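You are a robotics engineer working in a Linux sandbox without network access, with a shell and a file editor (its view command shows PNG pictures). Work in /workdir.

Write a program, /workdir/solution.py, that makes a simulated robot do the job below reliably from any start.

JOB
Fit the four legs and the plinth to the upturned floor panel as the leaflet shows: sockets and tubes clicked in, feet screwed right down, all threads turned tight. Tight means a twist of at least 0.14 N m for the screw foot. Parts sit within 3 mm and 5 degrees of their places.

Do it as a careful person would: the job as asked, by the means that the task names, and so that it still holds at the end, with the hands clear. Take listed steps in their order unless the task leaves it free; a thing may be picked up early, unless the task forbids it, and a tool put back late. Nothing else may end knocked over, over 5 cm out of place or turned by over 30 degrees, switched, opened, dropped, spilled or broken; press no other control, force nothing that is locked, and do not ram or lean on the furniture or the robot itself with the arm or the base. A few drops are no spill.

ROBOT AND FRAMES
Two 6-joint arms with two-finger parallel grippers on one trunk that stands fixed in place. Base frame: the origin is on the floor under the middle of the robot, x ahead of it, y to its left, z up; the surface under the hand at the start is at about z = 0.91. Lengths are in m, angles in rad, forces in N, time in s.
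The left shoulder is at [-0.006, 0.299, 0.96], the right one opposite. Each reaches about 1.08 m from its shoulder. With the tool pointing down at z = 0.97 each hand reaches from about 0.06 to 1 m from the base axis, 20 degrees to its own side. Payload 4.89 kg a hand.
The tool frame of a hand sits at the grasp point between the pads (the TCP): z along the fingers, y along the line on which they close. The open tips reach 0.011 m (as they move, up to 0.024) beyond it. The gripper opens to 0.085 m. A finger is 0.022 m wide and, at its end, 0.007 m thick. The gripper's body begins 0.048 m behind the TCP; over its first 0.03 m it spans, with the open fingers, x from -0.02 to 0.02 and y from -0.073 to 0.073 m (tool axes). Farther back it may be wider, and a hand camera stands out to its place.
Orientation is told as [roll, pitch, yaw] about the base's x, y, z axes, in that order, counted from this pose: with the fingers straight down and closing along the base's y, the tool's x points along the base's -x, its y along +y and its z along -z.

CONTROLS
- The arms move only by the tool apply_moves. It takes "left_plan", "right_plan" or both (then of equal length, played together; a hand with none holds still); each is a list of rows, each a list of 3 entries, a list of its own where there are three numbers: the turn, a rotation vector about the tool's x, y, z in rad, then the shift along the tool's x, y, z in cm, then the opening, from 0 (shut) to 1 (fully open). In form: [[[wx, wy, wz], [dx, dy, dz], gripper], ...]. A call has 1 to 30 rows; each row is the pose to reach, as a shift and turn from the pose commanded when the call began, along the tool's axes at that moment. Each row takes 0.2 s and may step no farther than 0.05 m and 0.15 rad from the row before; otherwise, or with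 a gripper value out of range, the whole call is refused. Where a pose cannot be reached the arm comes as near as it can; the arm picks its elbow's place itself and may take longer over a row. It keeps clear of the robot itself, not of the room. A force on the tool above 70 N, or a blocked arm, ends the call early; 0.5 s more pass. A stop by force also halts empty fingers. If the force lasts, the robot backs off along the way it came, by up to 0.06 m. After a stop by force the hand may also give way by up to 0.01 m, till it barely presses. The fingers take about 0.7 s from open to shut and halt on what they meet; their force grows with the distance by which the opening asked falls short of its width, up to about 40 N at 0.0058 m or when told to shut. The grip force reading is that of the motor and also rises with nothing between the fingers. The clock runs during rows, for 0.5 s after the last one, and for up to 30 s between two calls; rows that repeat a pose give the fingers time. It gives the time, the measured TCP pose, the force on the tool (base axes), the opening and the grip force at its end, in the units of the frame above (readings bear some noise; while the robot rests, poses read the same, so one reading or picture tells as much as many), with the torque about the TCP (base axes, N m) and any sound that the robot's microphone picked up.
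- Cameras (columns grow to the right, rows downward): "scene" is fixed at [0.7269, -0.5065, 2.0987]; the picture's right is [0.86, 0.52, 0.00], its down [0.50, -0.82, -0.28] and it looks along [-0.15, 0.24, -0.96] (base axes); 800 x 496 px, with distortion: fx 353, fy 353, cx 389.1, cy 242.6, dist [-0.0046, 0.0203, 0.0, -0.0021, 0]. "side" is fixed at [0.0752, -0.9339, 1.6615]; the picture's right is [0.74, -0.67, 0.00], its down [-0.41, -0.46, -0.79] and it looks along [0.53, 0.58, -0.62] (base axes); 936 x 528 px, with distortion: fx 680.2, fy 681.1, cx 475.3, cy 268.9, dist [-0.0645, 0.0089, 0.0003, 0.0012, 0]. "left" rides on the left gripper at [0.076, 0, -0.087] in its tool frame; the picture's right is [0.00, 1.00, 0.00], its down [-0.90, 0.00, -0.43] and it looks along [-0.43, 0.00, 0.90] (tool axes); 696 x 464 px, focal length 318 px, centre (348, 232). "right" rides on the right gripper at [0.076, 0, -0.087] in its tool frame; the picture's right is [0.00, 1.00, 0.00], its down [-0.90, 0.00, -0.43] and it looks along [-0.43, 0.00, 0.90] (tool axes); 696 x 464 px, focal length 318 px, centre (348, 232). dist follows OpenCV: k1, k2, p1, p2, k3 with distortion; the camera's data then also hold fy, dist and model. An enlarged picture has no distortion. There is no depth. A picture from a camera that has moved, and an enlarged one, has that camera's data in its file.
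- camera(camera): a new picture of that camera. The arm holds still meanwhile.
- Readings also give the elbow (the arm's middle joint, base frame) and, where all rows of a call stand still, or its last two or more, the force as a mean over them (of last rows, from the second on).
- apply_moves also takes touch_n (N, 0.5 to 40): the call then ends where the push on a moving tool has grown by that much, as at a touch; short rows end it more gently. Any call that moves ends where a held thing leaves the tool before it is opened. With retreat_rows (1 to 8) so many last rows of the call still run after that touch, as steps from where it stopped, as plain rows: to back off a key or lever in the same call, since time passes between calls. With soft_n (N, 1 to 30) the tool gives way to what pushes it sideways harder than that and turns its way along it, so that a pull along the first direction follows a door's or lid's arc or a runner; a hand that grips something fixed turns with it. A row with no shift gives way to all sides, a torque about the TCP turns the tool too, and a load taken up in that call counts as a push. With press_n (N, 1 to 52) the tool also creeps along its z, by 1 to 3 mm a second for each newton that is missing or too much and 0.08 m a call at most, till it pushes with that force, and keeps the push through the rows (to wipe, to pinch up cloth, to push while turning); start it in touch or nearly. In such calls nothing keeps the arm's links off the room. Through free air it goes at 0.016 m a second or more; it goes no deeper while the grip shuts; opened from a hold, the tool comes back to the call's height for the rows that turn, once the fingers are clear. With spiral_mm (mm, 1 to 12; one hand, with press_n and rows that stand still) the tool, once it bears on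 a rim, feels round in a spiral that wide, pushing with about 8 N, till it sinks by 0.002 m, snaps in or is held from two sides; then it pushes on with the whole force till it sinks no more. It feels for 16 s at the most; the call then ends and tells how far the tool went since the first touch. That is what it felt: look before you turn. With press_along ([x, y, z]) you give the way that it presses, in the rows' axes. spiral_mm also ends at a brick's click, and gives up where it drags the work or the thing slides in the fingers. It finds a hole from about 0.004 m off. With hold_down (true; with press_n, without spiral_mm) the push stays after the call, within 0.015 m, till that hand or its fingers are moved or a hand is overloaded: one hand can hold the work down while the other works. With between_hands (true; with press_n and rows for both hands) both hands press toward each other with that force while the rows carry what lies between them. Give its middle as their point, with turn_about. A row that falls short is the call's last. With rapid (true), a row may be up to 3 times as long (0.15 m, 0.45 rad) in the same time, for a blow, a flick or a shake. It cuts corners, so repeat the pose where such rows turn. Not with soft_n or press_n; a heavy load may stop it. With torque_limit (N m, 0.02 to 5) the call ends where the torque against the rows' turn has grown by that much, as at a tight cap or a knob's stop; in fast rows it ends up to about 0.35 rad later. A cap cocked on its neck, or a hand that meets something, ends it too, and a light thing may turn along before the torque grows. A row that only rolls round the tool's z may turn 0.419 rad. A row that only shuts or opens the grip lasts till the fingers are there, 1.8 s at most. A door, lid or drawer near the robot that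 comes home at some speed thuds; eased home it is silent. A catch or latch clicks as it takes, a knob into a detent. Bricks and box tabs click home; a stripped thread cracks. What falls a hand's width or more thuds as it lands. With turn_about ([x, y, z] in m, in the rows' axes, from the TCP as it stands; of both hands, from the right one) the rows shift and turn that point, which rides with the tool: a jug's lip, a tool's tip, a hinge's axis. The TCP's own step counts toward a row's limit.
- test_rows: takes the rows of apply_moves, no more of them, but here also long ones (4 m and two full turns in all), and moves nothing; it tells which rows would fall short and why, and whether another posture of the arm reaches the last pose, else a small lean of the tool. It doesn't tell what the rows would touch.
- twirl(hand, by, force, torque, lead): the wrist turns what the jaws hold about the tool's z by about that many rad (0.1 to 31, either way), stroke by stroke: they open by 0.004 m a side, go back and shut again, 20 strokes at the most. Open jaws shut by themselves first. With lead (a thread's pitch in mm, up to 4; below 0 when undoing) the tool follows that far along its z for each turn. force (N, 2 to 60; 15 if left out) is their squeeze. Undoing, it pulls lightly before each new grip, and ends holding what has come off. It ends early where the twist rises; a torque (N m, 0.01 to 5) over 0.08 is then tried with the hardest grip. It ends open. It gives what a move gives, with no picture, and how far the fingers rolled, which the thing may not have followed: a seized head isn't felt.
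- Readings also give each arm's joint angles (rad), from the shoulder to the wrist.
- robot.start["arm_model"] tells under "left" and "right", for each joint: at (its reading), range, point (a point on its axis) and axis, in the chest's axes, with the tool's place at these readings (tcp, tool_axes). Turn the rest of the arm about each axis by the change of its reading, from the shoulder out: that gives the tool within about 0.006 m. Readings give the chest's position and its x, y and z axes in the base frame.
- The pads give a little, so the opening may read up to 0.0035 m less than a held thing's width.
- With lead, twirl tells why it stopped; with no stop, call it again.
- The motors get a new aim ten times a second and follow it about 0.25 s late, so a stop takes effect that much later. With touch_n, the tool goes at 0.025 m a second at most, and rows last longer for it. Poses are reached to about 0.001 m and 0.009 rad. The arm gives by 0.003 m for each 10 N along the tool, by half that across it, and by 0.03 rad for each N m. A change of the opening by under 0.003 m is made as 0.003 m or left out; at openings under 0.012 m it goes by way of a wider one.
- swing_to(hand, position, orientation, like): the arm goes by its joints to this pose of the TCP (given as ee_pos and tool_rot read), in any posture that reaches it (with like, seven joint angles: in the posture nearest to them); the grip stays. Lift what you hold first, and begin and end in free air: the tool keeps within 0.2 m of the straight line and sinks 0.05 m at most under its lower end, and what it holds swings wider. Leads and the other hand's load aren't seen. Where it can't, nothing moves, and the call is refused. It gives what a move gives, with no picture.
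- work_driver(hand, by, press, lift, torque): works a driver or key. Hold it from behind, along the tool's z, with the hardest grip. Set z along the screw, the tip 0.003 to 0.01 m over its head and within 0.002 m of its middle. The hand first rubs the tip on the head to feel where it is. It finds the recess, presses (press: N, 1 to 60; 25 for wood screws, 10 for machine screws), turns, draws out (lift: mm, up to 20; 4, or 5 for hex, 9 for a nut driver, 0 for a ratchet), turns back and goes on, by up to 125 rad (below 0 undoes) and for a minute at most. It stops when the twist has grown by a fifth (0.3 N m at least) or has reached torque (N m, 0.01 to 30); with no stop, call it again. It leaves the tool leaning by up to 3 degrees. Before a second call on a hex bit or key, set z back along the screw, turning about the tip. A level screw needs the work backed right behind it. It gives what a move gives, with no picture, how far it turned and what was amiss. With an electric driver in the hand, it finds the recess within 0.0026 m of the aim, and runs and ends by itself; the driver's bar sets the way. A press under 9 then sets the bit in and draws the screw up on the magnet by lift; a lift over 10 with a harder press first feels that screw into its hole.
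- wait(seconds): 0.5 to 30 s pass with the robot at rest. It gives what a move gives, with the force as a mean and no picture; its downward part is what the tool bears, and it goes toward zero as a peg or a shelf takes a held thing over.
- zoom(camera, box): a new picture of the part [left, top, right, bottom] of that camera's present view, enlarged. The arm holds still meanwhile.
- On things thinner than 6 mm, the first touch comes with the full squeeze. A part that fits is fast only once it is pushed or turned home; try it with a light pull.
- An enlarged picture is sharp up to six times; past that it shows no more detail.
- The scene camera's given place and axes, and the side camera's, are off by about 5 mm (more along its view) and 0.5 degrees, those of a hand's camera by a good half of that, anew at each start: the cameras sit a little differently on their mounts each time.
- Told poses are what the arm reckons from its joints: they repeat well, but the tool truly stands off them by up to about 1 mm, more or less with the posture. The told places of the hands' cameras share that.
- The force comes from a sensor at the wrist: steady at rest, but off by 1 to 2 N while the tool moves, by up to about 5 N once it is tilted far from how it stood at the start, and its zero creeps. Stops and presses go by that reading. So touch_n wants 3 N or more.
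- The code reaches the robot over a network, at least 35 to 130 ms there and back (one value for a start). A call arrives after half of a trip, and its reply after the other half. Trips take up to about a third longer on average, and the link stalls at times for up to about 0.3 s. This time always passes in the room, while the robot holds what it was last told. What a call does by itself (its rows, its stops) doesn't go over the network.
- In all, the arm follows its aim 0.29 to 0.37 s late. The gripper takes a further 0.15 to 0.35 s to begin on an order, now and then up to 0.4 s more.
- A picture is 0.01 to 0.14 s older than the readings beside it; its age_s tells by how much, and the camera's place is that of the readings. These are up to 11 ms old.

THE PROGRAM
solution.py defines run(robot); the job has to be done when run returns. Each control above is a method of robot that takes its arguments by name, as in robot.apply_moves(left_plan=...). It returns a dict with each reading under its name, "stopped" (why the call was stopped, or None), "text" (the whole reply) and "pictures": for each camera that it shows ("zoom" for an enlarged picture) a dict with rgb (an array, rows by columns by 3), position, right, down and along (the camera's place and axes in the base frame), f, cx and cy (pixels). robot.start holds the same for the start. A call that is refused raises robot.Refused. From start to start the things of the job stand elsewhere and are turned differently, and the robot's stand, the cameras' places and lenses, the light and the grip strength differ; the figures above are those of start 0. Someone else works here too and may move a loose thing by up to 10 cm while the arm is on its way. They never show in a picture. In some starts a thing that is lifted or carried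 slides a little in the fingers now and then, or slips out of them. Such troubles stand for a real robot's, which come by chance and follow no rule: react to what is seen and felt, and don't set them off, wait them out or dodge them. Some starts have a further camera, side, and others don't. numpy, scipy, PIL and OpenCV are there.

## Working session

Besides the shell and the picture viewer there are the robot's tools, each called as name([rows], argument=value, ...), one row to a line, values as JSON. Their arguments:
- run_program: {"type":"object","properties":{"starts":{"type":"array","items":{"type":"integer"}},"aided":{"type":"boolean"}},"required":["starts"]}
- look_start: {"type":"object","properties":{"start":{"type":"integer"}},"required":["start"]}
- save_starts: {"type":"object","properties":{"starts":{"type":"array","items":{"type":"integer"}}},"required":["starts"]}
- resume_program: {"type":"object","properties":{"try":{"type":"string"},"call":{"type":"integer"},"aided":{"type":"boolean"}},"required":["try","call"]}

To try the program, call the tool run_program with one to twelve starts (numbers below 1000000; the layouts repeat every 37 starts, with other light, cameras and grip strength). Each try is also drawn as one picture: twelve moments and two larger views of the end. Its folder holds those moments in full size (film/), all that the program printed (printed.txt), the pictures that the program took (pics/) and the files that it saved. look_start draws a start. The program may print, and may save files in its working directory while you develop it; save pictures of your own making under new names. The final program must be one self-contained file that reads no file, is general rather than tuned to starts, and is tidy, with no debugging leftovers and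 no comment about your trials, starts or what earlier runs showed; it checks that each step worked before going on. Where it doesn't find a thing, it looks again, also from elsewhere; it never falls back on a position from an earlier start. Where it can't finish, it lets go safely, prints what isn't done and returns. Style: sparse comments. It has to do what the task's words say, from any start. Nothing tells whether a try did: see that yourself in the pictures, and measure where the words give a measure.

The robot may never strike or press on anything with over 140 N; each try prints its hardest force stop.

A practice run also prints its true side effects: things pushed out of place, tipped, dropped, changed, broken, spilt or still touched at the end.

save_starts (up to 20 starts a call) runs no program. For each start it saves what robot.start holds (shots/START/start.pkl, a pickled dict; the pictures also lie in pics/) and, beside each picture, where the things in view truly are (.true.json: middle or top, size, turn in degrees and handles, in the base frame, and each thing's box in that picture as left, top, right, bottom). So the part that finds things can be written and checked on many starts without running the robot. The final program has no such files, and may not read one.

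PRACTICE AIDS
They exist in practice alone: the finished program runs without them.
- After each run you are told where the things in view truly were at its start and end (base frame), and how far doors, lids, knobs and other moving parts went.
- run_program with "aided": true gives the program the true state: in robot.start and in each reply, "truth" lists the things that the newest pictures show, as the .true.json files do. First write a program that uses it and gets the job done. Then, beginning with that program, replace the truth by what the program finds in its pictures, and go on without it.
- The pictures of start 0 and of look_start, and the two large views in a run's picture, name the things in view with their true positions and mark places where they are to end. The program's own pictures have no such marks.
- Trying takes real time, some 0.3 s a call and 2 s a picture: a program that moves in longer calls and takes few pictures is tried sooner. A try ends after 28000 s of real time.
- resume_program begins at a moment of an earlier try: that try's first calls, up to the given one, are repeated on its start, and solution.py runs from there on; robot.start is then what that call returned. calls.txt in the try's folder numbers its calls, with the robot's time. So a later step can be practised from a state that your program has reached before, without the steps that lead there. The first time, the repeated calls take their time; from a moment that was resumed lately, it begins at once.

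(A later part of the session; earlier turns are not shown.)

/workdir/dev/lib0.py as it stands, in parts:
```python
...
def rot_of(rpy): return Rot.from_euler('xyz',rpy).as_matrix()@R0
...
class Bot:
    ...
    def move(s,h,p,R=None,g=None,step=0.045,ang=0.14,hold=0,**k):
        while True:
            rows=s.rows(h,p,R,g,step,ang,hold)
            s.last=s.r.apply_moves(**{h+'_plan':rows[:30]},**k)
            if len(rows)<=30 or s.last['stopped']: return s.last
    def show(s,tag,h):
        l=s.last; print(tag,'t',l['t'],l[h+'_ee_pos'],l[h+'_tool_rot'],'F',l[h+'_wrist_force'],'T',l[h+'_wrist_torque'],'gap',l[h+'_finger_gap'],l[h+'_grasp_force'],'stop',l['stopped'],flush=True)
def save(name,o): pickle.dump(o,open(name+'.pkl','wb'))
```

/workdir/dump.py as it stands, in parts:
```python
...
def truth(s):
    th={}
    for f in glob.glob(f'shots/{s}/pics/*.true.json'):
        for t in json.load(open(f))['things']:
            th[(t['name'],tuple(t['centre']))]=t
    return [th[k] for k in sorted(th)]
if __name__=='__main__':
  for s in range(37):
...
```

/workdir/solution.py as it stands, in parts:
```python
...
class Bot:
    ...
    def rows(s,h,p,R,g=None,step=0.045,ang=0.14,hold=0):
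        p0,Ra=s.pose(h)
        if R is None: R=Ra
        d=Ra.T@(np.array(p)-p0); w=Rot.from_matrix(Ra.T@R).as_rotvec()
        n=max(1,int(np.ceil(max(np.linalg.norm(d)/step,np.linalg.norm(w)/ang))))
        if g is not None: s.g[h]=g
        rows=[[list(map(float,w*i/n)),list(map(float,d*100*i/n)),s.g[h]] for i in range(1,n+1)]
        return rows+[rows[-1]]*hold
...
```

View /workdir/pics/m.png

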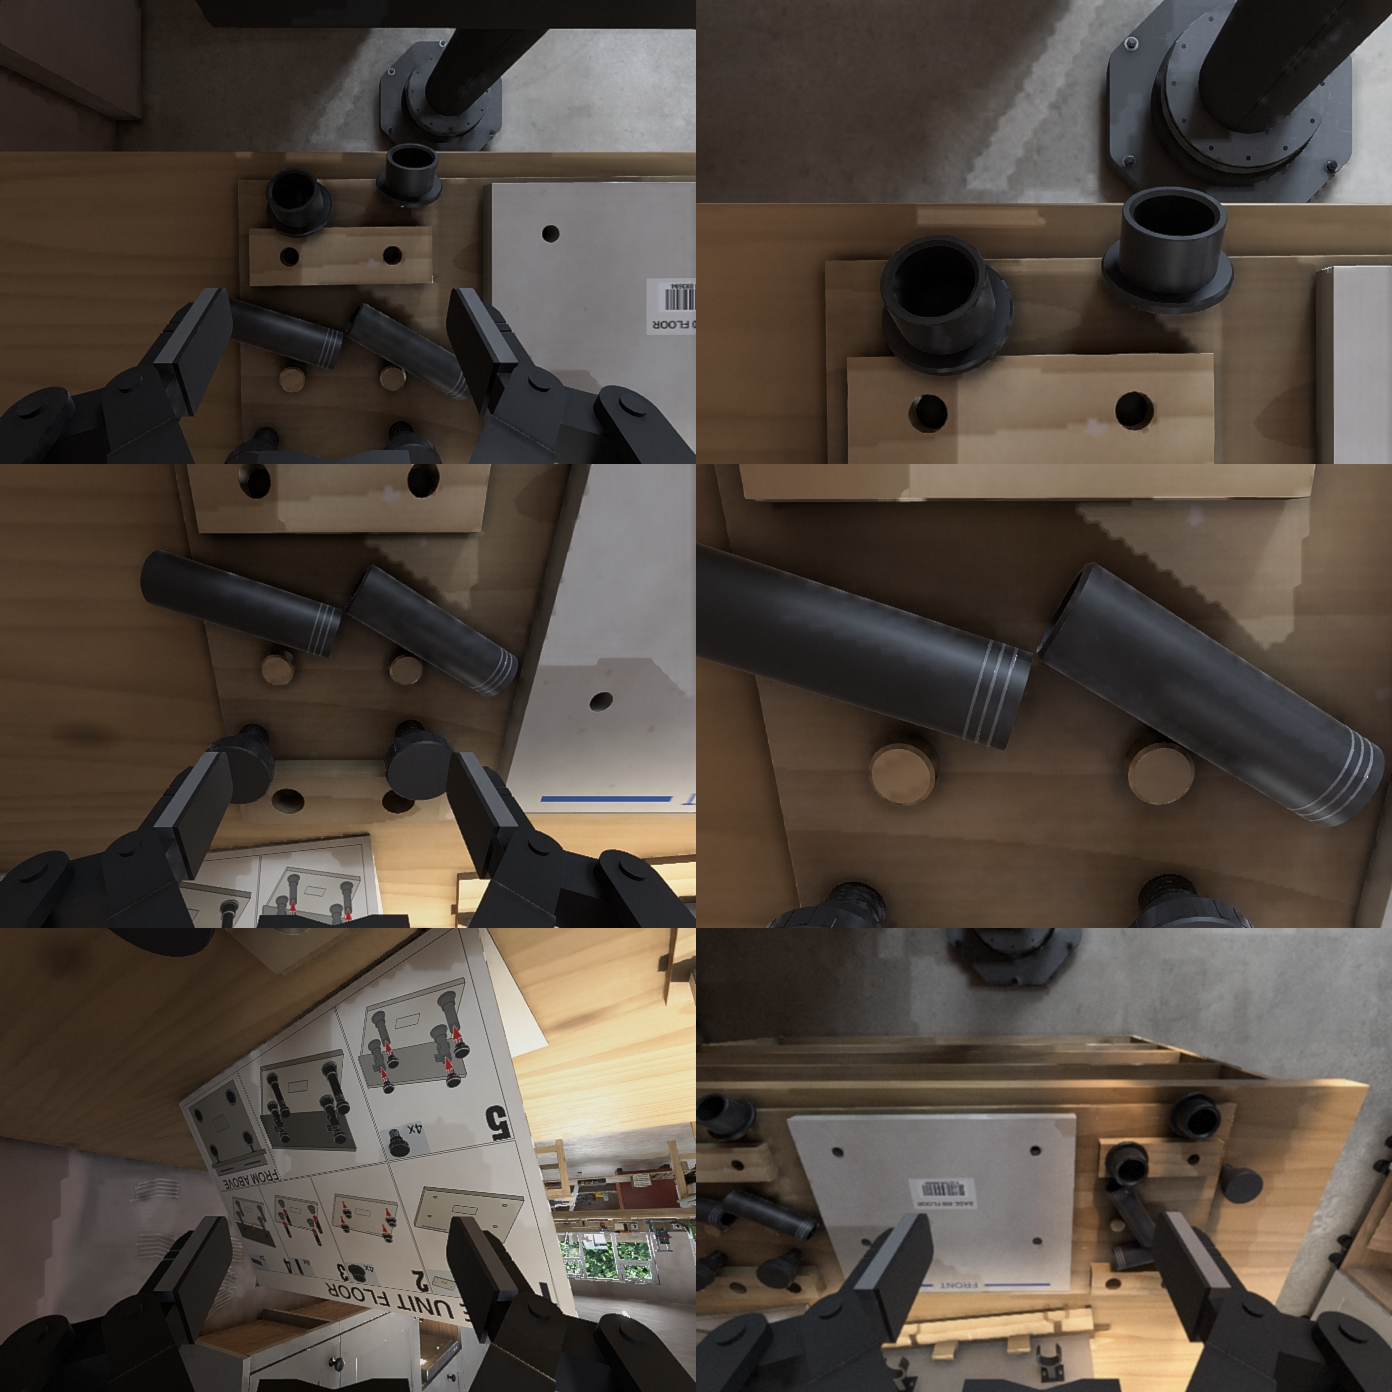

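```bash
cd /workdir; cat > dev/e2.py <<'E'
def run(robot):
    b=Bot(robot)
    robot.zoom(camera='side',box=[590,220,790,360])
    robot.zoom(camera='side',box=[670,160,880,300])
    robot.zoom(camera='side',box=[570,130,760,260])
    robot.zoom(camera='side',box=[690,260,840,380])
    # left hand picks the socket in its holder, right looks from the side
    def look(tag,c):
        r=robot.camera(camera='right'); save(tag+'_full',(r['pictures']['right'],b.last))
        p=r['pictures']['right']; v=np.array(c)-p['position']; u=p['cx']+p['f']*v@p['right']/(v@p['along']); w=p['cy']+p['f']*v@p['down']/(v@p['along'])
        r=robot.zoom(camera='right',box=[int(u-87),int(w-58),int(u+87),int(w+58)]); save(tag,(r['pictures']['zoom'],b.last))
    b.move('left',[0.483,0.204,1.05],rot_of([0,0,0]))
    b.move('left',[0.483,0.204,0.962],rot_of([0,0,0]),g=0.7)
    b.move('left',[0.483,0.204,0.962],g=0,hold=3); b.show('grip','left')
    b.move('left',[0.483,0.204,1.1]); b.show('up','left')
    b.move('left',[0.5,0.1,1.2],rot_of([0,0,0])); b.show('up','left')
    b.move('left',[0.5,0.1,1.2],rot_of([0,0,-1.57])); b.show('up','left')
    # right camera looks along +y, level
    R=Rot.from_euler('x',np.pi/2).as_matrix()@rot_of([0,0.44,0])
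    R=Rot.from_euler('y',np.pi/2).as_matrix()@R
    print(R)
    cam=np.array([0.5,-0.12,1.18]); p=cam-R@np.array([0.076,0,-0.087])
    b.move('right',p,R); b.show('cam','right')
    look('sock',[0.5,0.1,1.19])
    robot.camera(camera='left')
    b.move('left',[0.5,0.1,1.2],rot_of([0,0,0]))
    b.move('left',[0.483,0.204,1.1])
    b.move('left',[0.483,0.204,0.964],step=0.02); b.show('down','left')
    b.move('left',[0.483,0.204,0.964],g=0.8,hold=3)
    b.move('left',[0.483,0.204,1.1],g=1)
    # foot
    b.move('left',[0.743,0.335,1.1])
    b.move('left',[0.743,0.335,0.970])
    b.move('left',[0.743,0.335,0.970],g=0,hold=3); b.show('grip','left')
    b.move('left',[0.743,0.335,1.2])
    b.move('left',[0.5,0.1,1.2],rot_of([0,0,-1.57])); b.show('up','left')
    look('foot',[0.5,0.1,1.18])
    robot.camera(camera='left')
    b.move('left',[0.743,0.335,1.2],rot_of([0,0,0]))
    b.move('left',[0.743,0.335,0.971],step=0.03); b.show('down','left')
    b.move('left',[0.743,0.335,0.971],g=1,hold=3)
    b.move('left',[0.743,0.335,1.2])
E
cat dev/lib0.py dev/e2.py > solution.py
```

```text
(no output)
```

run_program(starts=[0], aided=true)

```text
start 0: the program ran to its end; ended at 48 s after 31 calls; force stops 0; side effects: none; picture: runs/004_start0/film.png
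truly, at the start (base frame, m): unit floor panel middle [0.574, -0.046, 0.928], turned -90.0 degrees; plinth board middle [0.852, -0.024, 0.991], turned -83.0 degrees; leg socket middle [0.483, 0.204, 0.947], turned -89.0 degrees; leg socket middle [0.422, 0.283, 0.94], turned -174.0 degrees; leg socket middle [0.42, -0.301, 0.938], turned -134.0 degrees; leg socket middle [0.442, -0.398, 0.941], turned -26.0 degrees; leg tube middle [0.569, 0.225, 0.935], turned 151.0 degrees; leg tube middle [0.639, 0.259, 0.935], turned 155.0 degrees; leg tube middle [0.572, -0.301, 0.935], turned -167.0 degrees; leg tube middle [0.555, -0.418, 0.935], turned -170.0 degrees; screw foot middle [0.513, 0.356, 0.935], turned -39.0 degrees; screw foot middle [0.743, 0.335, 0.944], turned 172.0 degrees; screw foot middle [0.656, -0.305, 0.944], turned 72.0 degrees; screw foot middle [0.66, -0.431, 0.944], turned 165.0 degrees; leg parts board middle [0.583, -0.055, 0.925], turned -89.0 degrees
truly, at the end (base frame, m): unit floor panel middle [0.574, -0.046, 0.928], turned -90.0 degrees; plinth board middle [0.852, -0.024, 0.991], turned -83.0 degrees; leg socket middle [0.483, 0.204, 0.947], turned -90.0 degrees; leg socket middle [0.422, 0.283, 0.94], turned -174.0 degrees; leg socket middle [0.42, -0.301, 0.938], turned -134.0 degrees; leg socket middle [0.442, -0.398, 0.941], turned -26.0 degrees; leg tube middle [0.569, 0.225, 0.935], turned 101.0 degrees; leg tube middle [0.639, 0.259, 0.935], turned 154.0 degrees; leg tube middle [0.572, -0.301, 0.935], turned -174.0 degrees; leg tube middle [0.555, -0.419, 0.935], turned -89.0 degrees; screw foot middle [0.513, 0.356, 0.935], turned -39.0 degrees; screw foot middle [0.743, 0.335, 0.944], turned 171.0 degrees; screw foot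 middle [0.663, -0.298, 0.938], turned 100.0 degrees; screw foot middle [0.66, -0.431, 0.944], turned 165.0 degrees; leg parts board middle [0.583, -0.055, 0.925], turned -89.0 degrees; plinth stand middle [0.865, -0.022, 0.929], turned -83.0 degrees
grip t 6.1 [0.483, 0.2036, 0.9656] [0.0, -0.002, 0.0] F [0.7, -0.1, 6.4] T [0.11, 0.07, -0.04] gap 0.0414 34.7 stop None
up t 7.4 [0.4829, 0.204, 1.0967] [0.0, -0.002, 0.0] F [0.1, 0.4, -0.5] T [-0.06, 0.04, -0.01] gap 0.0414 34.9 stop None
up t 8.9 [0.4997, 0.0993, 1.1997] [0.0, 0.0, 0.0] F [-0.3, 0.3, -0.4] T [-0.05, -0.02, -0.01] gap 0.0414 34.9 stop None
up t 12.1 [0.5004, 0.1005, 1.1997] [-0.002, -0.002, -1.566] F [0.1, -0.1, -0.7] T [0.01, 0.03, 0.0] gap 0.0414 35.3 stop None
[[-1.06317665e-16  1.00000000e+00 -2.95472786e-16]
 [-4.25939465e-01  2.22044605e-16  9.04751663e-01]
 [ 9.04751663e-01  2.22044605e-16  4.25939465e-01]]
cam t 16.4 [0.5003, -0.0089, 1.1484] [3.138, 1.133, 1.566] F [3.1, -2.9, -1.6] T [0.11, -0.2, 0.27] gap 0.0851 0.0 stop None
down t 23.6 [0.4832, 0.2042, 0.9654] [0.0, 0.0, -0.005] F [0.6, 0.6, 3.6] T [-0.01, 0.1, 0.01] gap 0.0414 34.7 stop None
grip t 32.6 [0.7439, 0.3347, 0.9703] [0.002, -0.002, -0.005] F [0.0, 0.6, 0.1] T [-0.1, 0.01, 0.01] gap 0.0485 39.7 stop None
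up t 37.7 [0.4996, 0.0997, 1.1994] [-0.004, 0.002, -1.567] F [0.5, 0.5, -0.6] T [-0.08, 0.09, 0.01] gap 0.0485 39.7 stop None
down t 43.5 [0.7436, 0.3351, 0.9704] [-0.002, -0.003, -0.003] F [0.4, 0.1, 0.1] T [-0.01, 0.07, 0.01] gap 0.0485 39.2 stop None
```

```bash
cd /workdir; ls runs/004_start0/pics | grep png; cat > mont.py <<'E'
import cv2,numpy as np,sys
def mont(files,cols,out='pics/m.png',size=(696,464),gamma=1.0):
    ims=[]
    for f in files:
        i=cv2.imread(f) if isinstance(f,str) else f
        s=min(size[0]/i.shape[1],size[1]/i.shape[0])
        i=cv2.resize(i,None,fx=s,fy=s,interpolation=cv2.INTER_AREA if s<1 else cv2.INTER_CUBIC)
        if gamma!=1: i=(255*(i/255.)**gamma).astype(np.uint8)
        c=np.zeros((size[1],size[0],3),np.uint8); c[:i.shape[0],:i.shape[1]]=i[:size[1],:size[0]]
        if isinstance(f,str): cv2.putText(c,f.split('/')[-1],(3,14),0,0.45,(0,255,255),1)
        ims.append(c)
    while len(ims)%cols: ims.append(np.zeros_like(ims[0]))
    cv2.imwrite(out,np.vstack([np.hstack(ims[i:i+cols]) for i in range(0,len(ims),cols)]))
if __name__=='__main__':
    a=sys.argv[1:]; cols=int(a[0]); w=int(a[1]); g=float(a[2]); mont(a[3:],cols,size=(w,w*2//3),gamma=g)
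E
python3 mont.py 2 900 0.8 $(ls runs/004_start0/pics/*zoom.png | head -4); cp pics/m.png pics/m2.png;  python3 mont.py 2 696 0.7 $(ls runs/004_start0/pics/*.png | tail -6)
```

```text
000_left.png
000_right.png
000_scene.png
000_side.png
001_zoom.png
002_zoom.png
003_zoom.png
004_zoom.png
014_right.png
015_zoom.png
016_left.png
031_right.png
032_zoom.png
033_left.png
```

View /workdir/pics/m2.png

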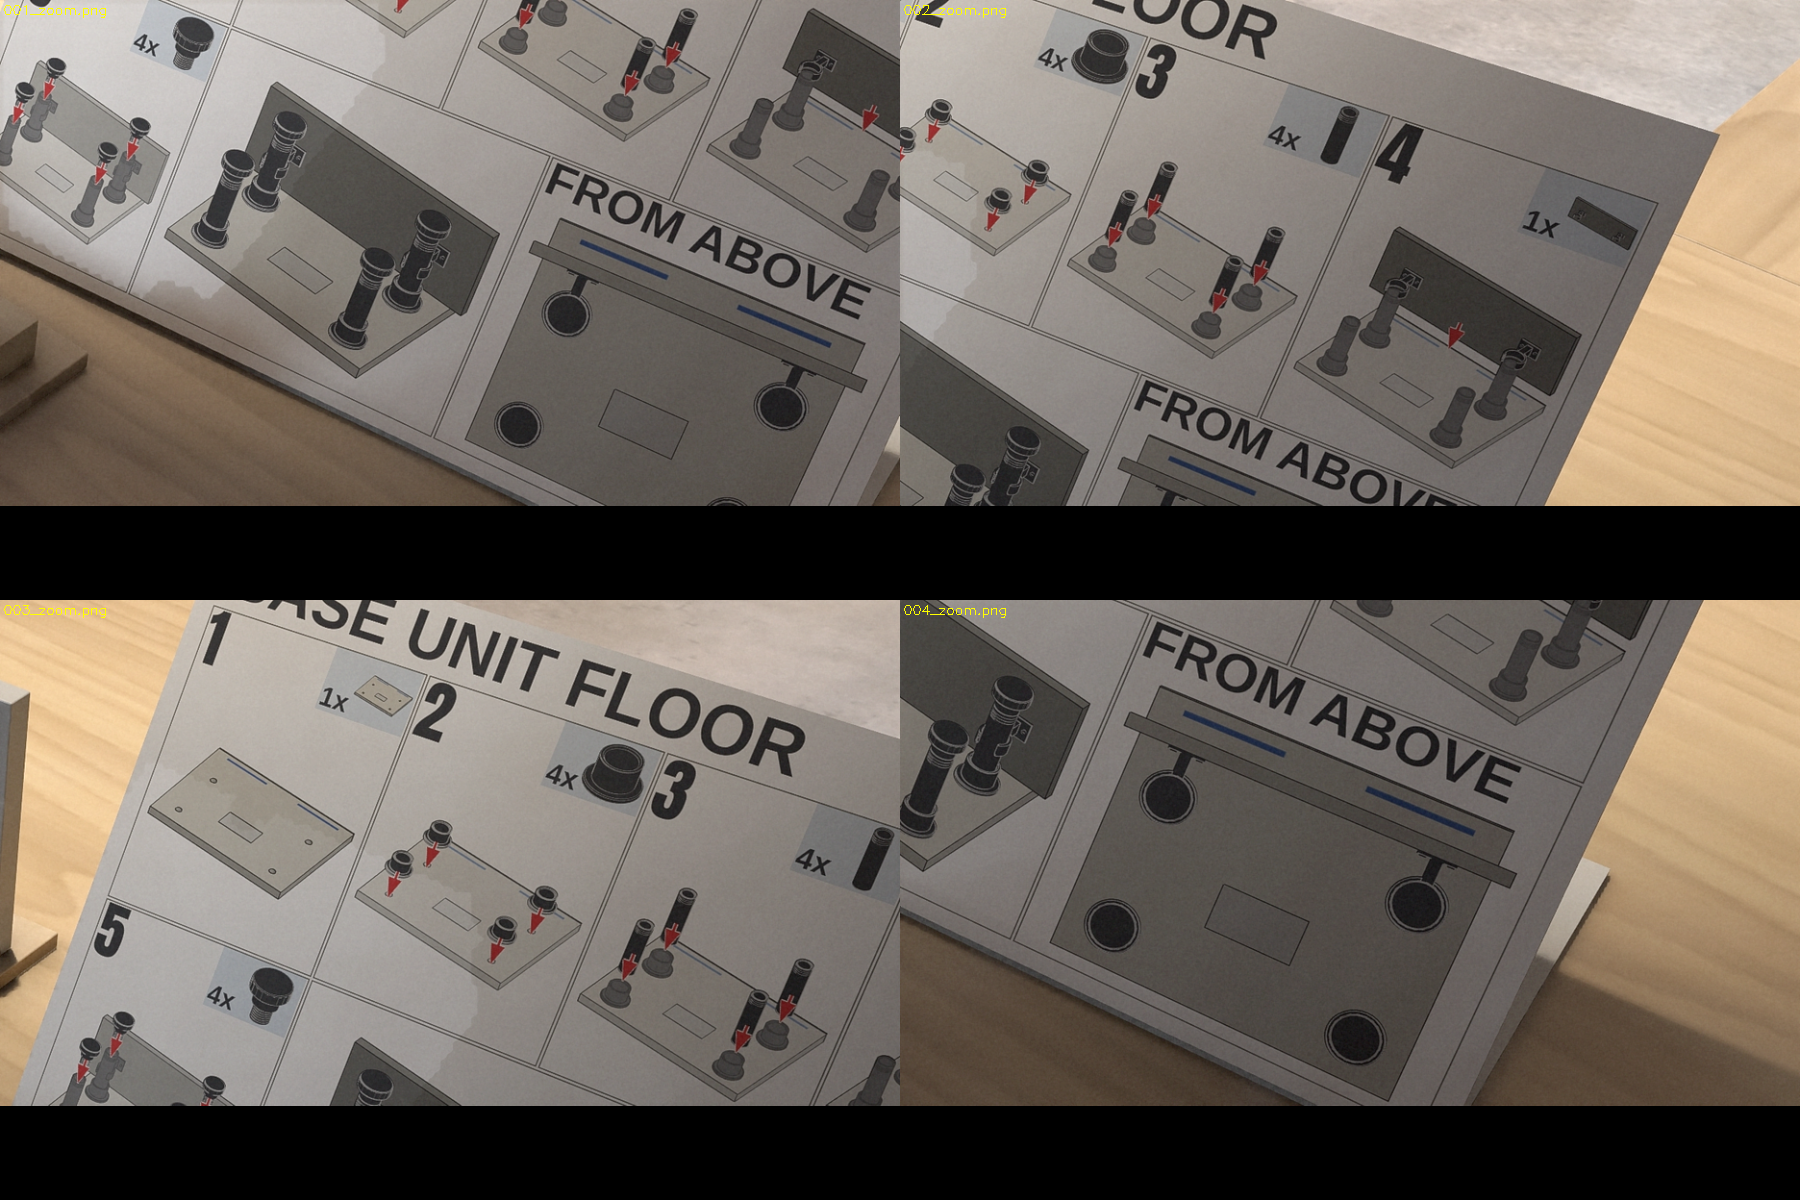

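View /workdir/pics/m.png

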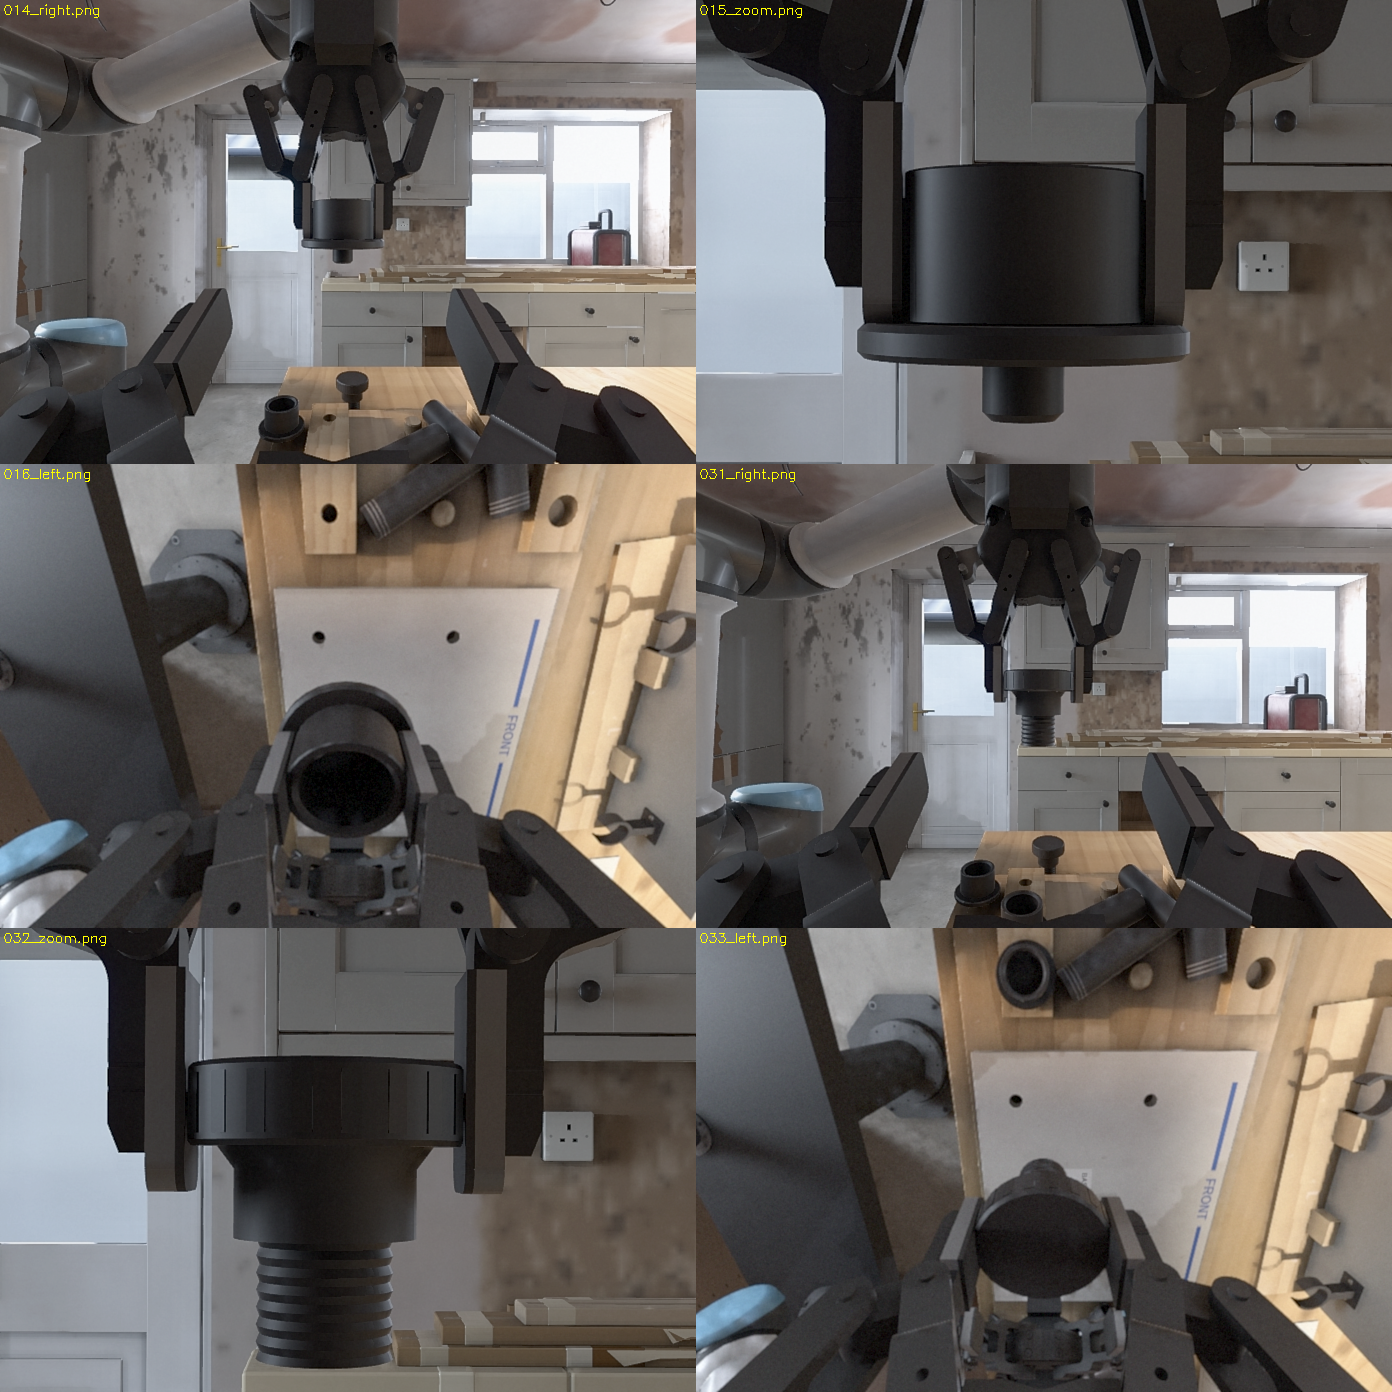

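View /workdir/runs/004_start0/film.png

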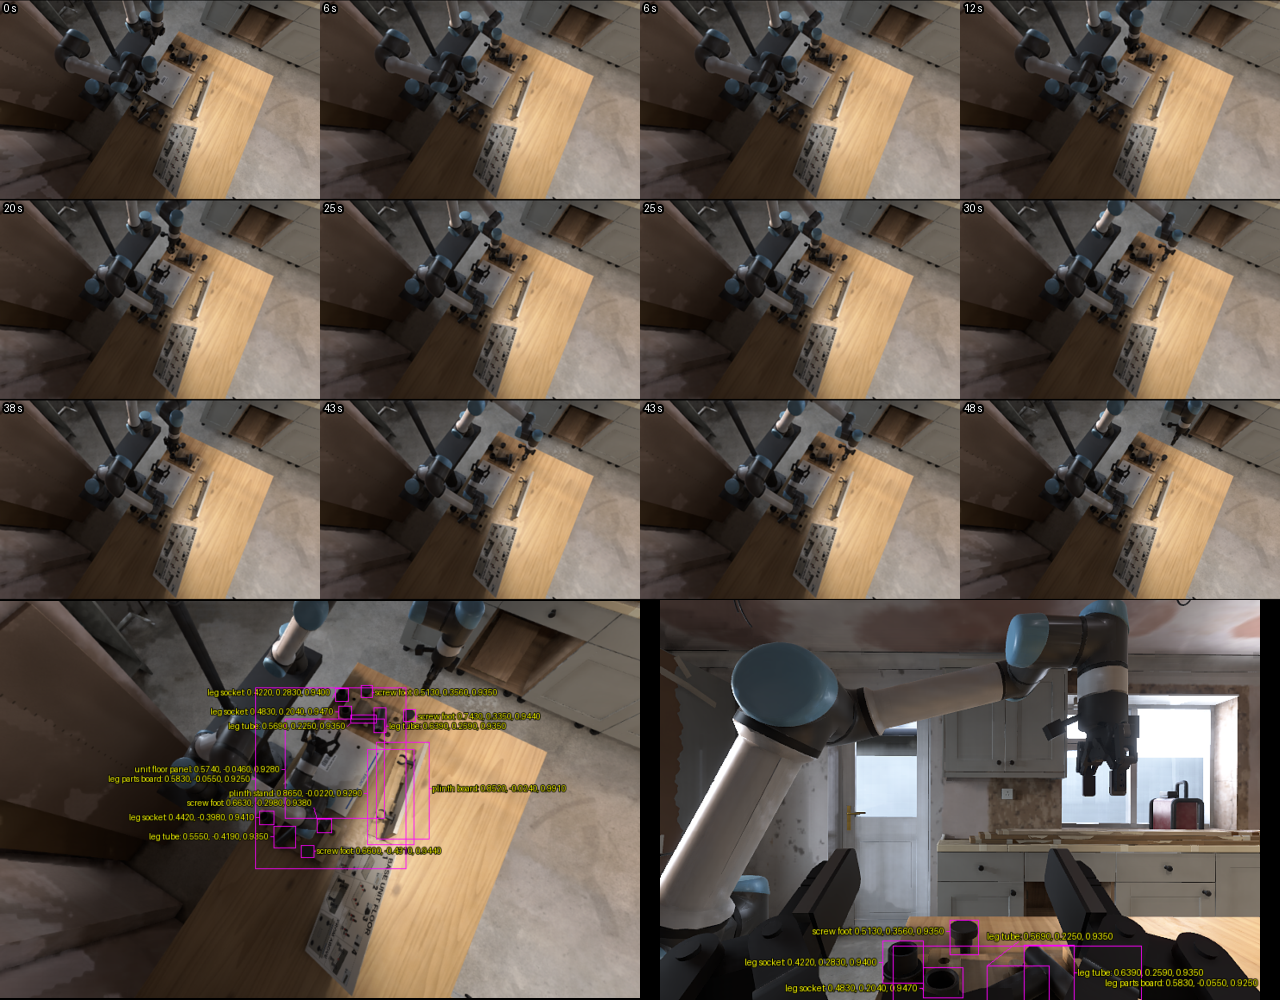

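```bash
cd /workdir; cat > dev/kin.py <<'E'
import numpy as np, pickle, json, sys
sys.path.insert(0,'/workdir')
from scipy.spatial.transform import Rotation as Rot
R0=np.diag([-1.,1,-1]); EZ=np.array([0,0,1.])
def rot_of(rpy): return Rot.from_euler('xyz',rpy).as_matrix()@R0
def ik(h,p,R):
    m=np.array([1,1 if h=='right' else -1,1.])
    p=p*m; z=R[...,2]*m; x=R[...,0]*m
    W=p-0.242*z-np.array([0.06,-0.42,0.96])
    r=np.hypot(W[...,0],W[...,1])
    q0=np.arctan2(W[...,1],W[...,0])-np.arcsin(0.134/r)
    a=np.stack([np.cos(q0),np.sin(q0),0*q0],-1); n=np.stack([-np.sin(q0),np.cos(q0),0*q0],-1)
    q5=np.arccos((z*n).sum(-1)); phi=np.arctan2(-(z*a).sum(-1),-z[...,2])
    d=np.cos(phi)[...,None]*a-np.sin(phi)[...,None]*EZ
    W1=W-0.1*d; u=(W1*a).sum(-1); v=W1[...,2]; D=np.hypot(u,v)
    q3=np.arccos(np.clip((D*D-.425**2-.392**2)/(2*.425*.392),-1,1))
    q1=np.arctan2(u,v)-np.arctan2(.392*np.sin(q3),.425+.392*np.cos(q3))
    q6=np.arctan2(-(np.cross(z,d)*x).sum(-1),-(d*x).sum(-1))
    return np.stack([q0,q1,q3,q1+q3-phi,q5,q6],-1),D
if __name__=='__main__':
    from dump import truth
    for s in (0,1,2,5):
        d=pickle.load(open(f'shots/{s}/start.pkl','rb'))
        for h in ('left','right'): print(ik(h,np.array(d[h+'_ee_pos']),rot_of(d[h+'_tool_rot']))[0].round(3),d[h+'_joint angles'],d['arm_model'][h]['point'][0])
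    p=pickle.load(open('shots/0/start.pkl','rb'))['pictures']['right']
    for u,v in [(381,114),(634,114),(376,244),(587,244)]:
        r=p['along']+p['right']*(u-p['cx'])/p['f']+p['down']*(v-p['cy'])/p['f']
        print((p['position']+r*(0.937-p['position'][2])/r[2]-[0.574,-0.046,0]).round(4))
    # least lean of the plinth for a grip at the middle of its top edge
    for s in range(37):
        th=truth(s); pl=[t for t in th if t['name']=='plinth board'][0]; pa=[t for t in th if t['name']=='unit floor panel'][0]
        y=np.radians(pl['yaw']); L=np.array([np.cos(y),np.sin(y),0]); N=np.cross(EZ,L)
        c=np.array(pl['centre'])+0.033*N; c[2]=1.058
        if N[0]<0: N=-N; L=-L
        out=[]
        for mumax in (0,20,40):
          best=None
          for lam in range(0,90,2):
            for mu in (-mumax,mumax):
              for h in ('left','right'):
                l,m=np.radians([lam,mu]); yy=np.cos(l)*N+np.sin(l)*EZ; z=np.cos(m)*(np.sin(l)*N-np.cos(l)*EZ)+np.sin(m)*L
                R=np.stack([np.cross(yy,z),yy,z],1)
                if ik(h,c,R)[1]<0.81 and best is None: best=(lam,h[0])
          out.append(best)
        pc=np.array(pa['centre'])
        def pull(pt,mu=0):
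            for d in np.arange(0,0.3,0.005):
                for h in ('left','right'):
                  for m in (-mu,mu):
                    if ik(h,pt-[d,0,0],rot_of([np.radians(m),0,0]))[1]<0.81: return round(float(d),3)
        print(s,c.round(3),'flip' if pl['yaw']>0 else '    ',out,'pull: foot',[pull(np.array([pc[0]+0.06,pc[1]+k*0.14,1.11])) for k in (-1,1)],'plinth',[pull(np.array([pc[0]+0.118,pc[1],1.135]),mu) for mu in (0,20,40)])
E
python3 dev/kin.py
```

```text
[ 0.501 -0.111  1.444  1.333  1.571  0.501] [0.501, -0.112, 0.0, 1.445, 1.333, 1.571, 0.501] [0.06, 0.42, 0.0]
[ 0.15  -0.012  1.454  1.438  1.572  0.148] [0.15, -0.012, 0.0, 1.454, 1.438, 1.573, 0.148] [0.06, -0.42, 0.0]
[ 0.154 -0.013  1.49   1.477  1.569  0.156] [0.155, -0.012, 0.0, 1.487, 1.477, 1.571, 0.155] [0.06, 0.42, 0.0]
[ 0.202 -0.177  1.455  1.276  1.57   0.201] [0.202, -0.178, 0.0, 1.456, 1.276, 1.571, 0.201] [0.06, -0.42, 0.0]
[-0.904 -0.323  1.57   1.246  1.571 -0.904] [-0.904, -0.323, 0.0, 1.569, 1.246, 1.571, -0.904] [0.06, 0.42, 0.0]
[-0.076 -0.085  1.6    1.516  1.571 -0.078] [-0.077, -0.086, 0.0, 1.6, 1.515, 1.571, -0.077] [0.06, -0.42, 0.0]
[ 0.525 -0.065  1.342  1.277  1.571  0.525] [0.525, -0.066, 0.0, 1.344, 1.278, 1.571, 0.524] [0.06, 0.42, 0.0]
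[-0.03  -0.168  1.515  1.346  1.571 -0.03 ] [-0.03, -0.168, 0.0, 1.515, 1.346, 1.571, -0.03] [0.06, -0.42, 0.0]
[-0.103  -0.1358  0.937 ]
[-0.1035  0.1204  0.937 ]
[ 0.0455 -0.135   0.937 ]
[0.0448 0.1208 0.937 ]
0 [ 0.885 -0.02   1.058]      [(16, 'r'), (10, 'r'), (0, 'l')] pull: foot [0.0, 0.0] plinth [0.0, 0.0, 0.0]
1 [0.937 0.053 1.058]      [(24, 'l'), (18, 'l'), (12, 'l')] pull: foot [0.0, 0.0] plinth [0.01, 0.0, 0.0]
2 [ 1.    -0.037  1.058]      [(42, 'r'), (34, 'r'), (30, 'r')] pull: foot [0.0, 0.0] plinth [0.085, 0.035, 0.0]
3 [0.844 0.097 1.058] flip [(2, 'l'), (0, 'l'), (0, 'r')] pull: foot [0.0, 0.0] plinth [0.0, 0.0, 0.0]
4 [ 0.874 -0.014  1.058]      [(16, 'r'), (4, 'r'), (0, 'r')] pull: foot [0.0, 0.0] plinth [0.0, 0.0, 0.0]
5 [ 0.931 -0.152  1.058]      [(14, 'r'), (8, 'r'), (2, 'r')] pull: foot [0.0, 0.0] plinth [0.0, 0.0, 0.0]
6 [0.9   0.017 1.058] flip [(20, 'l'), (12, 'l'), (2, 'r')] pull: foot [0.0, 0.0] plinth [0.01, 0.0, 0.0]
7 [0.834 0.086 1.058] flip [(0, 'l'), (0, 'l'), (0, 'r')] pull: foot [0.0, 0.0] plinth [0.0, 0.0, 0.0]
8 [0.954 0.028 1.058] flip [(32, 'l'), (24, 'l'), (18, 'l')] pull: foot [0.0, 0.0] plinth [0.01, 0.0, 0.0]
9 [ 0.922 -0.059  1.058]      [(20, 'r'), (14, 'r'), (6, 'r')] pull: foot [0.0, 0.0] plinth [0.0, 0.0, 0.0]
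10 [0.888 0.009 1.058] flip [(18, 'l'), (10, 'r'), (0, 'r')] pull: foot [0.0, 0.0] plinth [0.06, 0.005, 0.0]
11 [ 1.053 -0.05   1.058]      [(68, 'r'), (52, 'r'), (60, 'r')] pull: foot [0.01, 0.045] plinth [0.135, 0.09, 0.04]
12 [ 0.868 -0.076  1.058]      [(8, 'r'), (0, 'r'), (0, 'r')] pull: foot [0.0, 0.0] plinth [0.0, 0.0, 0.0]
13 [ 0.978 -0.01   1.058]      [(42, 'l'), (30, 'r'), (24, 'r')] pull: foot [0.0, 0.0] plinth [0.04, 0.0, 0.0]
14 [0.925 0.064 1.058]      [(22, 'l'), (12, 'l'), (0, 'l')] pull: foot [0.0, 0.0] plinth [0.0, 0.0, 0.0]
15 [1.018 0.002 1.058]      [(56, 'r'), (46, 'r'), (42, 'l')] pull: foot [0.0, 0.0] plinth [0.07, 0.025, 0.0]
16 [ 0.952 -0.099  1.058]      [(24, 'r'), (16, 'r'), (8, 'r')] pull: foot [0.0, 0.0] plinth [0.0, 0.0, 0.0]
17 [1.035 0.039 1.058]      [(52, 'l'), (48, 'l'), (58, 'l')] pull: foot [0.0, 0.0] plinth [0.07, 0.025, 0.0]
18 [0.891 0.02  1.058]      [(20, 'l'), (6, 'l'), (0, 'l')] pull: foot [0.0, 0.0] plinth [0.0, 0.0, 0.0]
19 [ 0.929 -0.072  1.058]      [(20, 'r'), (14, 'r'), (8, 'r')] pull: foot [0.0, 0.0] plinth [0.0, 0.0, 0.0]
20 [ 1.037 -0.105  1.058]      [(52, 'r'), (38, 'r'), (32, 'r')] pull: foot [0.0, 0.025] plinth [0.03, 0.0, 0.0]
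21 [ 0.953 -0.015  1.058]      [(34, 'r'), (24, 'r'), (16, 'r')] pull: foot [0.0, 0.0] plinth [0.035, 0.0, 0.0]
22 [ 0.95  -0.012  1.058]      [(34, 'l'), (22, 'r'), (10, 'r')] pull: foot [0.0, 0.0] plinth [0.0, 0.0, 0.0]
23 [ 1.036 -0.154  1.058]      [(40, 'r'), (34, 'r'), (34, 'r')] pull: foot [0.0, 0.03] plinth [0.04, 0.005, 0.0]
24 [0.952 0.051 1.058]      [(26, 'l'), (24, 'l'), (16, 'r')] pull: foot [0.0, 0.0] plinth [0.0, 0.0, 0.0]
25 [0.889 0.16  1.058] flip [(6, 'l'), (2, 'l'), (0, 'l')] pull: foot [0.0, 0.0] plinth [0.045, 0.0, 0.0]
26 [ 1.053 -0.05   1.058]      [(68, 'r'), (52, 'r'), (60, 'r')] pull: foot [0.005, 0.04] plinth [0.135, 0.085, 0.035]
27 [ 0.902 -0.031  1.058]      [(18, 'r'), (12, 'r'), (0, 'l')] pull: foot [0.0, 0.0] plinth [0.0, 0.0, 0.0]
28 [ 1.014 -0.127  1.058] flip [(36, 'r'), (30, 'r'), (26, 'r')] pull: foot [0.0, 0.08] plinth [0.09, 0.055, 0.02]
29 [0.926 0.065 1.058]      [(20, 'l'), (14, 'l'), (10, 'l')] pull: foot [0.0, 0.0] plinth [0.0, 0.0, 0.0]
30 [ 1.055 -0.118  1.058] flip [(54, 'r'), (44, 'r'), (42, 'r')] pull: foot [0.0, 0.0] plinth [0.0, 0.0, 0.0]
31 [0.926 0.061 1.058]      [(22, 'l'), (12, 'l'), (2, 'l')] pull: foot [0.0, 0.0] plinth [0.0, 0.0, 0.0]
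32 [ 0.899 -0.036  1.058]      [(18, 'r'), (10, 'r'), (2, 'r')] pull: foot [0.0, 0.0] plinth [0.0, 0.0, 0.0]
33 [ 0.977 -0.022  1.058]      [(36, 'r'), (30, 'r'), (28, 'r')] pull: foot [0.0, 0.0] plinth [0.02, 0.0, 0.0]
34 [ 1.048 -0.035  1.058]      [None, (52, 'r'), (58, 'r')] pull: foot [0.0, 0.0] plinth [0.085, 0.035, 0.0]
35 [ 0.98  -0.042  1.058]      [(36, 'r'), (28, 'r'), (22, 'r')] pull: foot [0.0, 0.0] plinth [0.01, 0.0, 0.0]
36 [0.907 0.015 1.058]      [(22, 'l'), (14, 'l'), (4, 'l')] pull: foot [0.0, 0.0] plinth [0.0, 0.0, 0.0]
```

```bash
cd /workdir; cat > dev/lib1.py <<'E'
import numpy as np, pickle, os, cv2, time
from scipy.spatial.transform import Rotation as Rot
R0=np.diag([-1.,1,-1]); EZ=np.array([0,0,1.])
def rot_of(rpy): return Rot.from_euler('xyz',rpy).as_matrix()@R0
def rpy_of(R): return Rot.from_matrix(R@R0.T).as_euler('xyz')
def unit(v): v=np.asarray(v,float); return v/np.linalg.norm(v,axis=-1,keepdims=True)
def rv(v): return Rot.from_rotvec(v).as_matrix()
def ik(h,p,R):
    m=np.array([1,1 if h=='right' else -1,1.])
    p=p*m; z=R[...,2]*m; x=R[...,0]*m
    W=p-0.242*z-np.array([0.06,-0.42,0.96])
    r=np.hypot(W[...,0],W[...,1])
    q0=np.arctan2(W[...,1],W[...,0])-np.arcsin(0.134/r)
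    a=np.stack([np.cos(q0),np.sin(q0),0*q0],-1); n=np.stack([-np.sin(q0),np.cos(q0),0*q0],-1)
    q5=np.arccos((z*n).sum(-1)); phi=np.arctan2(-(z*a).sum(-1),-z[...,2])
    d=np.cos(phi)[...,None]*a-np.sin(phi)[...,None]*EZ
    W1=W-0.1*d; u=(W1*a).sum(-1); v=W1[...,2]; D=np.hypot(u,v)
    q3=np.arccos(np.clip((D*D-.425**2-.392**2)/(2*.425*.392),-1,1))
    q1=np.arctan2(u,v)-np.arctan2(.392*np.sin(q3),.425+.392*np.cos(q3))
    q6=np.arctan2(-(np.cross(z,d)*x).sum(-1),-(d*x).sum(-1))
    return np.stack([q0,q1,q3,q1+q3-phi,q5,q6],-1),D
def path(h,p0,Ra,p1,Rb,step=0.045,ang=0.13):
    sg=1 if h=='right' else -1
    qa=ik(h,p0,Ra)[0][5]; qb=ik(h,p1,Rb)[0][5]
    ax=np.cross(Ra[:,2],Rb[:,2]); th=np.arctan2(np.linalg.norm(ax),Ra[:,2]@Rb[:,2]); ax=ax/max(np.linalg.norm(ax),1e-9)
    n=max(1,int(np.ceil(np.linalg.norm(p1-p0)/step)))
    while True:
        t=np.arange(n+1)/n; P=p0+t[:,None]*(p1-p0); Rs=rv(t[:,None]*ax*th)@Ra
        dq=qa+t*(qb-qa)-ik(h,P,Rs)[0][:,5]
        Rs=Rs@rv(sg*dq[:,None]*EZ)
        mx=Rot.from_matrix(Rs[:-1].transpose(0,2,1)@Rs[1:]).magnitude().max()
        if mx<=ang: return P[1:],Rs[1:]
        n=max(n+1,int(n*mx/ang))
class Bot:
    def __init__(s,robot):
        s.r=robot; s.last=robot.start; s.g={h:min(1,s.last[h+'_finger_gap']/0.085) if s.last[h+'_grasp_force']<5 else 0 for h in ('left','right')}
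        s.cmd={h:s.pose(h) for h in s.g}; s.n=0
    def pose(s,h): return np.array(s.last[h+'_ee_pos']),rot_of(s.last[h+'_tool_rot'])
    def play(s,h,P,Rs,**k):
        i=0
        while i<len(P):
            p0,Ra=s.cmd[h]; rows=[]
            while i<len(P) and len(rows)<30:
                w=Rot.from_matrix(Ra.T@Rs[i]).as_rotvec()
                if np.linalg.norm(w)>2.9: break
                rows.append([w.tolist(),(100*Ra.T@(P[i]-p0)).tolist(),float(s.g[h])]); i+=1
            s.last=s.r.apply_moves(**{h+'_plan':rows},**k)
            if s.last['stopped'] or 'press_n' in k or 'soft_n' in k: s.cmd[h]=s.pose(h)
            else: s.cmd[h]=(P[i-1],Rs[i-1])
            if s.last['stopped']: break
        return s.last
    def move(s,h,p=None,R=None,g=None,step=0.045,ang=0.13,hold=0,**k):
        p0,Ra=s.cmd[h]
        if R is None: R=Ra
        if p is None: p=p0
        if g is not None: s.g[h]=g
        P,Rs=path(h,p0,Ra,np.array(p,float),R,step,ang)
        return s.play(h,list(P)+[P[-1]]*hold,list(Rs)+[Rs[-1]]*hold,**k)
    def show(s,tag,h):
        l=s.last; print(tag,'t',l['t'],l[h+'_ee_pos'],l[h+'_tool_rot'],'F',l[h+'_wrist_force'],'T',l[h+'_wrist_torque'],'gap',l[h+'_finger_gap'],l[h+'_grasp_force'],'stop',l['stopped'],extra(l),flush=True)
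def extra(l):
    return [x for x in l['text'].split('\n') if not x.startswith(('t:','left_','right_','chest','left joints','right joints'))]
def save(name,o): pickle.dump(o,open(name+'.pkl','wb'))
CAM=np.array([0.076,0,-0.087]); CAMR=np.array([[0,-0.9024,-0.4309],[1,0,0],[0,-0.4309,0.9024]])
def view(eye,at,yaw=0):
    al=unit(np.array(at,float)-eye); dn=np.array([np.cos(yaw),np.sin(yaw),0]); dn=unit(dn-al*(dn@al)); rt=np.cross(dn,al)
    R=np.stack([rt,dn,al],1)@CAMR.T; u,_,v=np.linalg.svd(R); R=u@v
    return np.array(eye)-R@CAM,R
def things(r,n): return [t for t in r['truth'] if t['name']==n]
E
cat > dev/e3.py <<'E'
def run(robot):
    b=Bot(robot); t0=time.time()
    pc=np.array(things(robot.start,'unit floor panel')[0]['centre']); pl=np.array(things(robot.start,'plinth board')[0]['centre'])
    out=[]
    def shot(h,eye,at,yaw=0):
        eye=np.array(eye,float)
        for _ in range(30):
            p,R=view(eye,at,yaw)
            if ik(h,p,R)[1]<0.80: break
            eye[0]-=0.01
        b.move(h,p,R)
        if b.last['stopped']: b.show('STOP',h)
        r=robot.camera(camera=h); out.append(dict(h=h,pic=r['pictures'][h],pose=b.pose(h),truth=r['truth']))
    for h,s in (('left',1),('right',-1)):
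        p,R=b.pose(h); b.move(h,[0.45,s*0.5,1.22])
    for h,s in (('left',1),('right',-1)):
        y=pc[1]+s*0.33
        shot(h,[pc[0]-0.05,y+0.08,1.25],[pc[0]-0.02,y,0.93])
        shot(h,[pc[0]-0.12,y-0.10,1.25],[pc[0]+0.08,y,0.93])
        shot(h,[pc[0]+0.12,y-0.06,1.27],[pc[0]+0.16,y,0.93])
        shot(h,[pc[0]-0.02,pc[1]+s*0.05,1.27],[pc[0]+0.03,pc[1],0.93])
        shot(h,[pl[0]-0.15,pl[1]+s*0.12,1.29],[pl[0]+0.05,pl[1]+s*0.05,0.98])
        b.move(h,[0.45,s*0.5,1.25],rot_of([0,0,0]))
    r=robot.camera(camera='scene'); out.append(dict(h='scene',pic=r['pictures']['scene'],truth=r['truth']))
    save('survey',out); print('real',time.time()-t0)
E
cat dev/lib1.py dev/e3.py > solution.py
```

```text
(no output)
```

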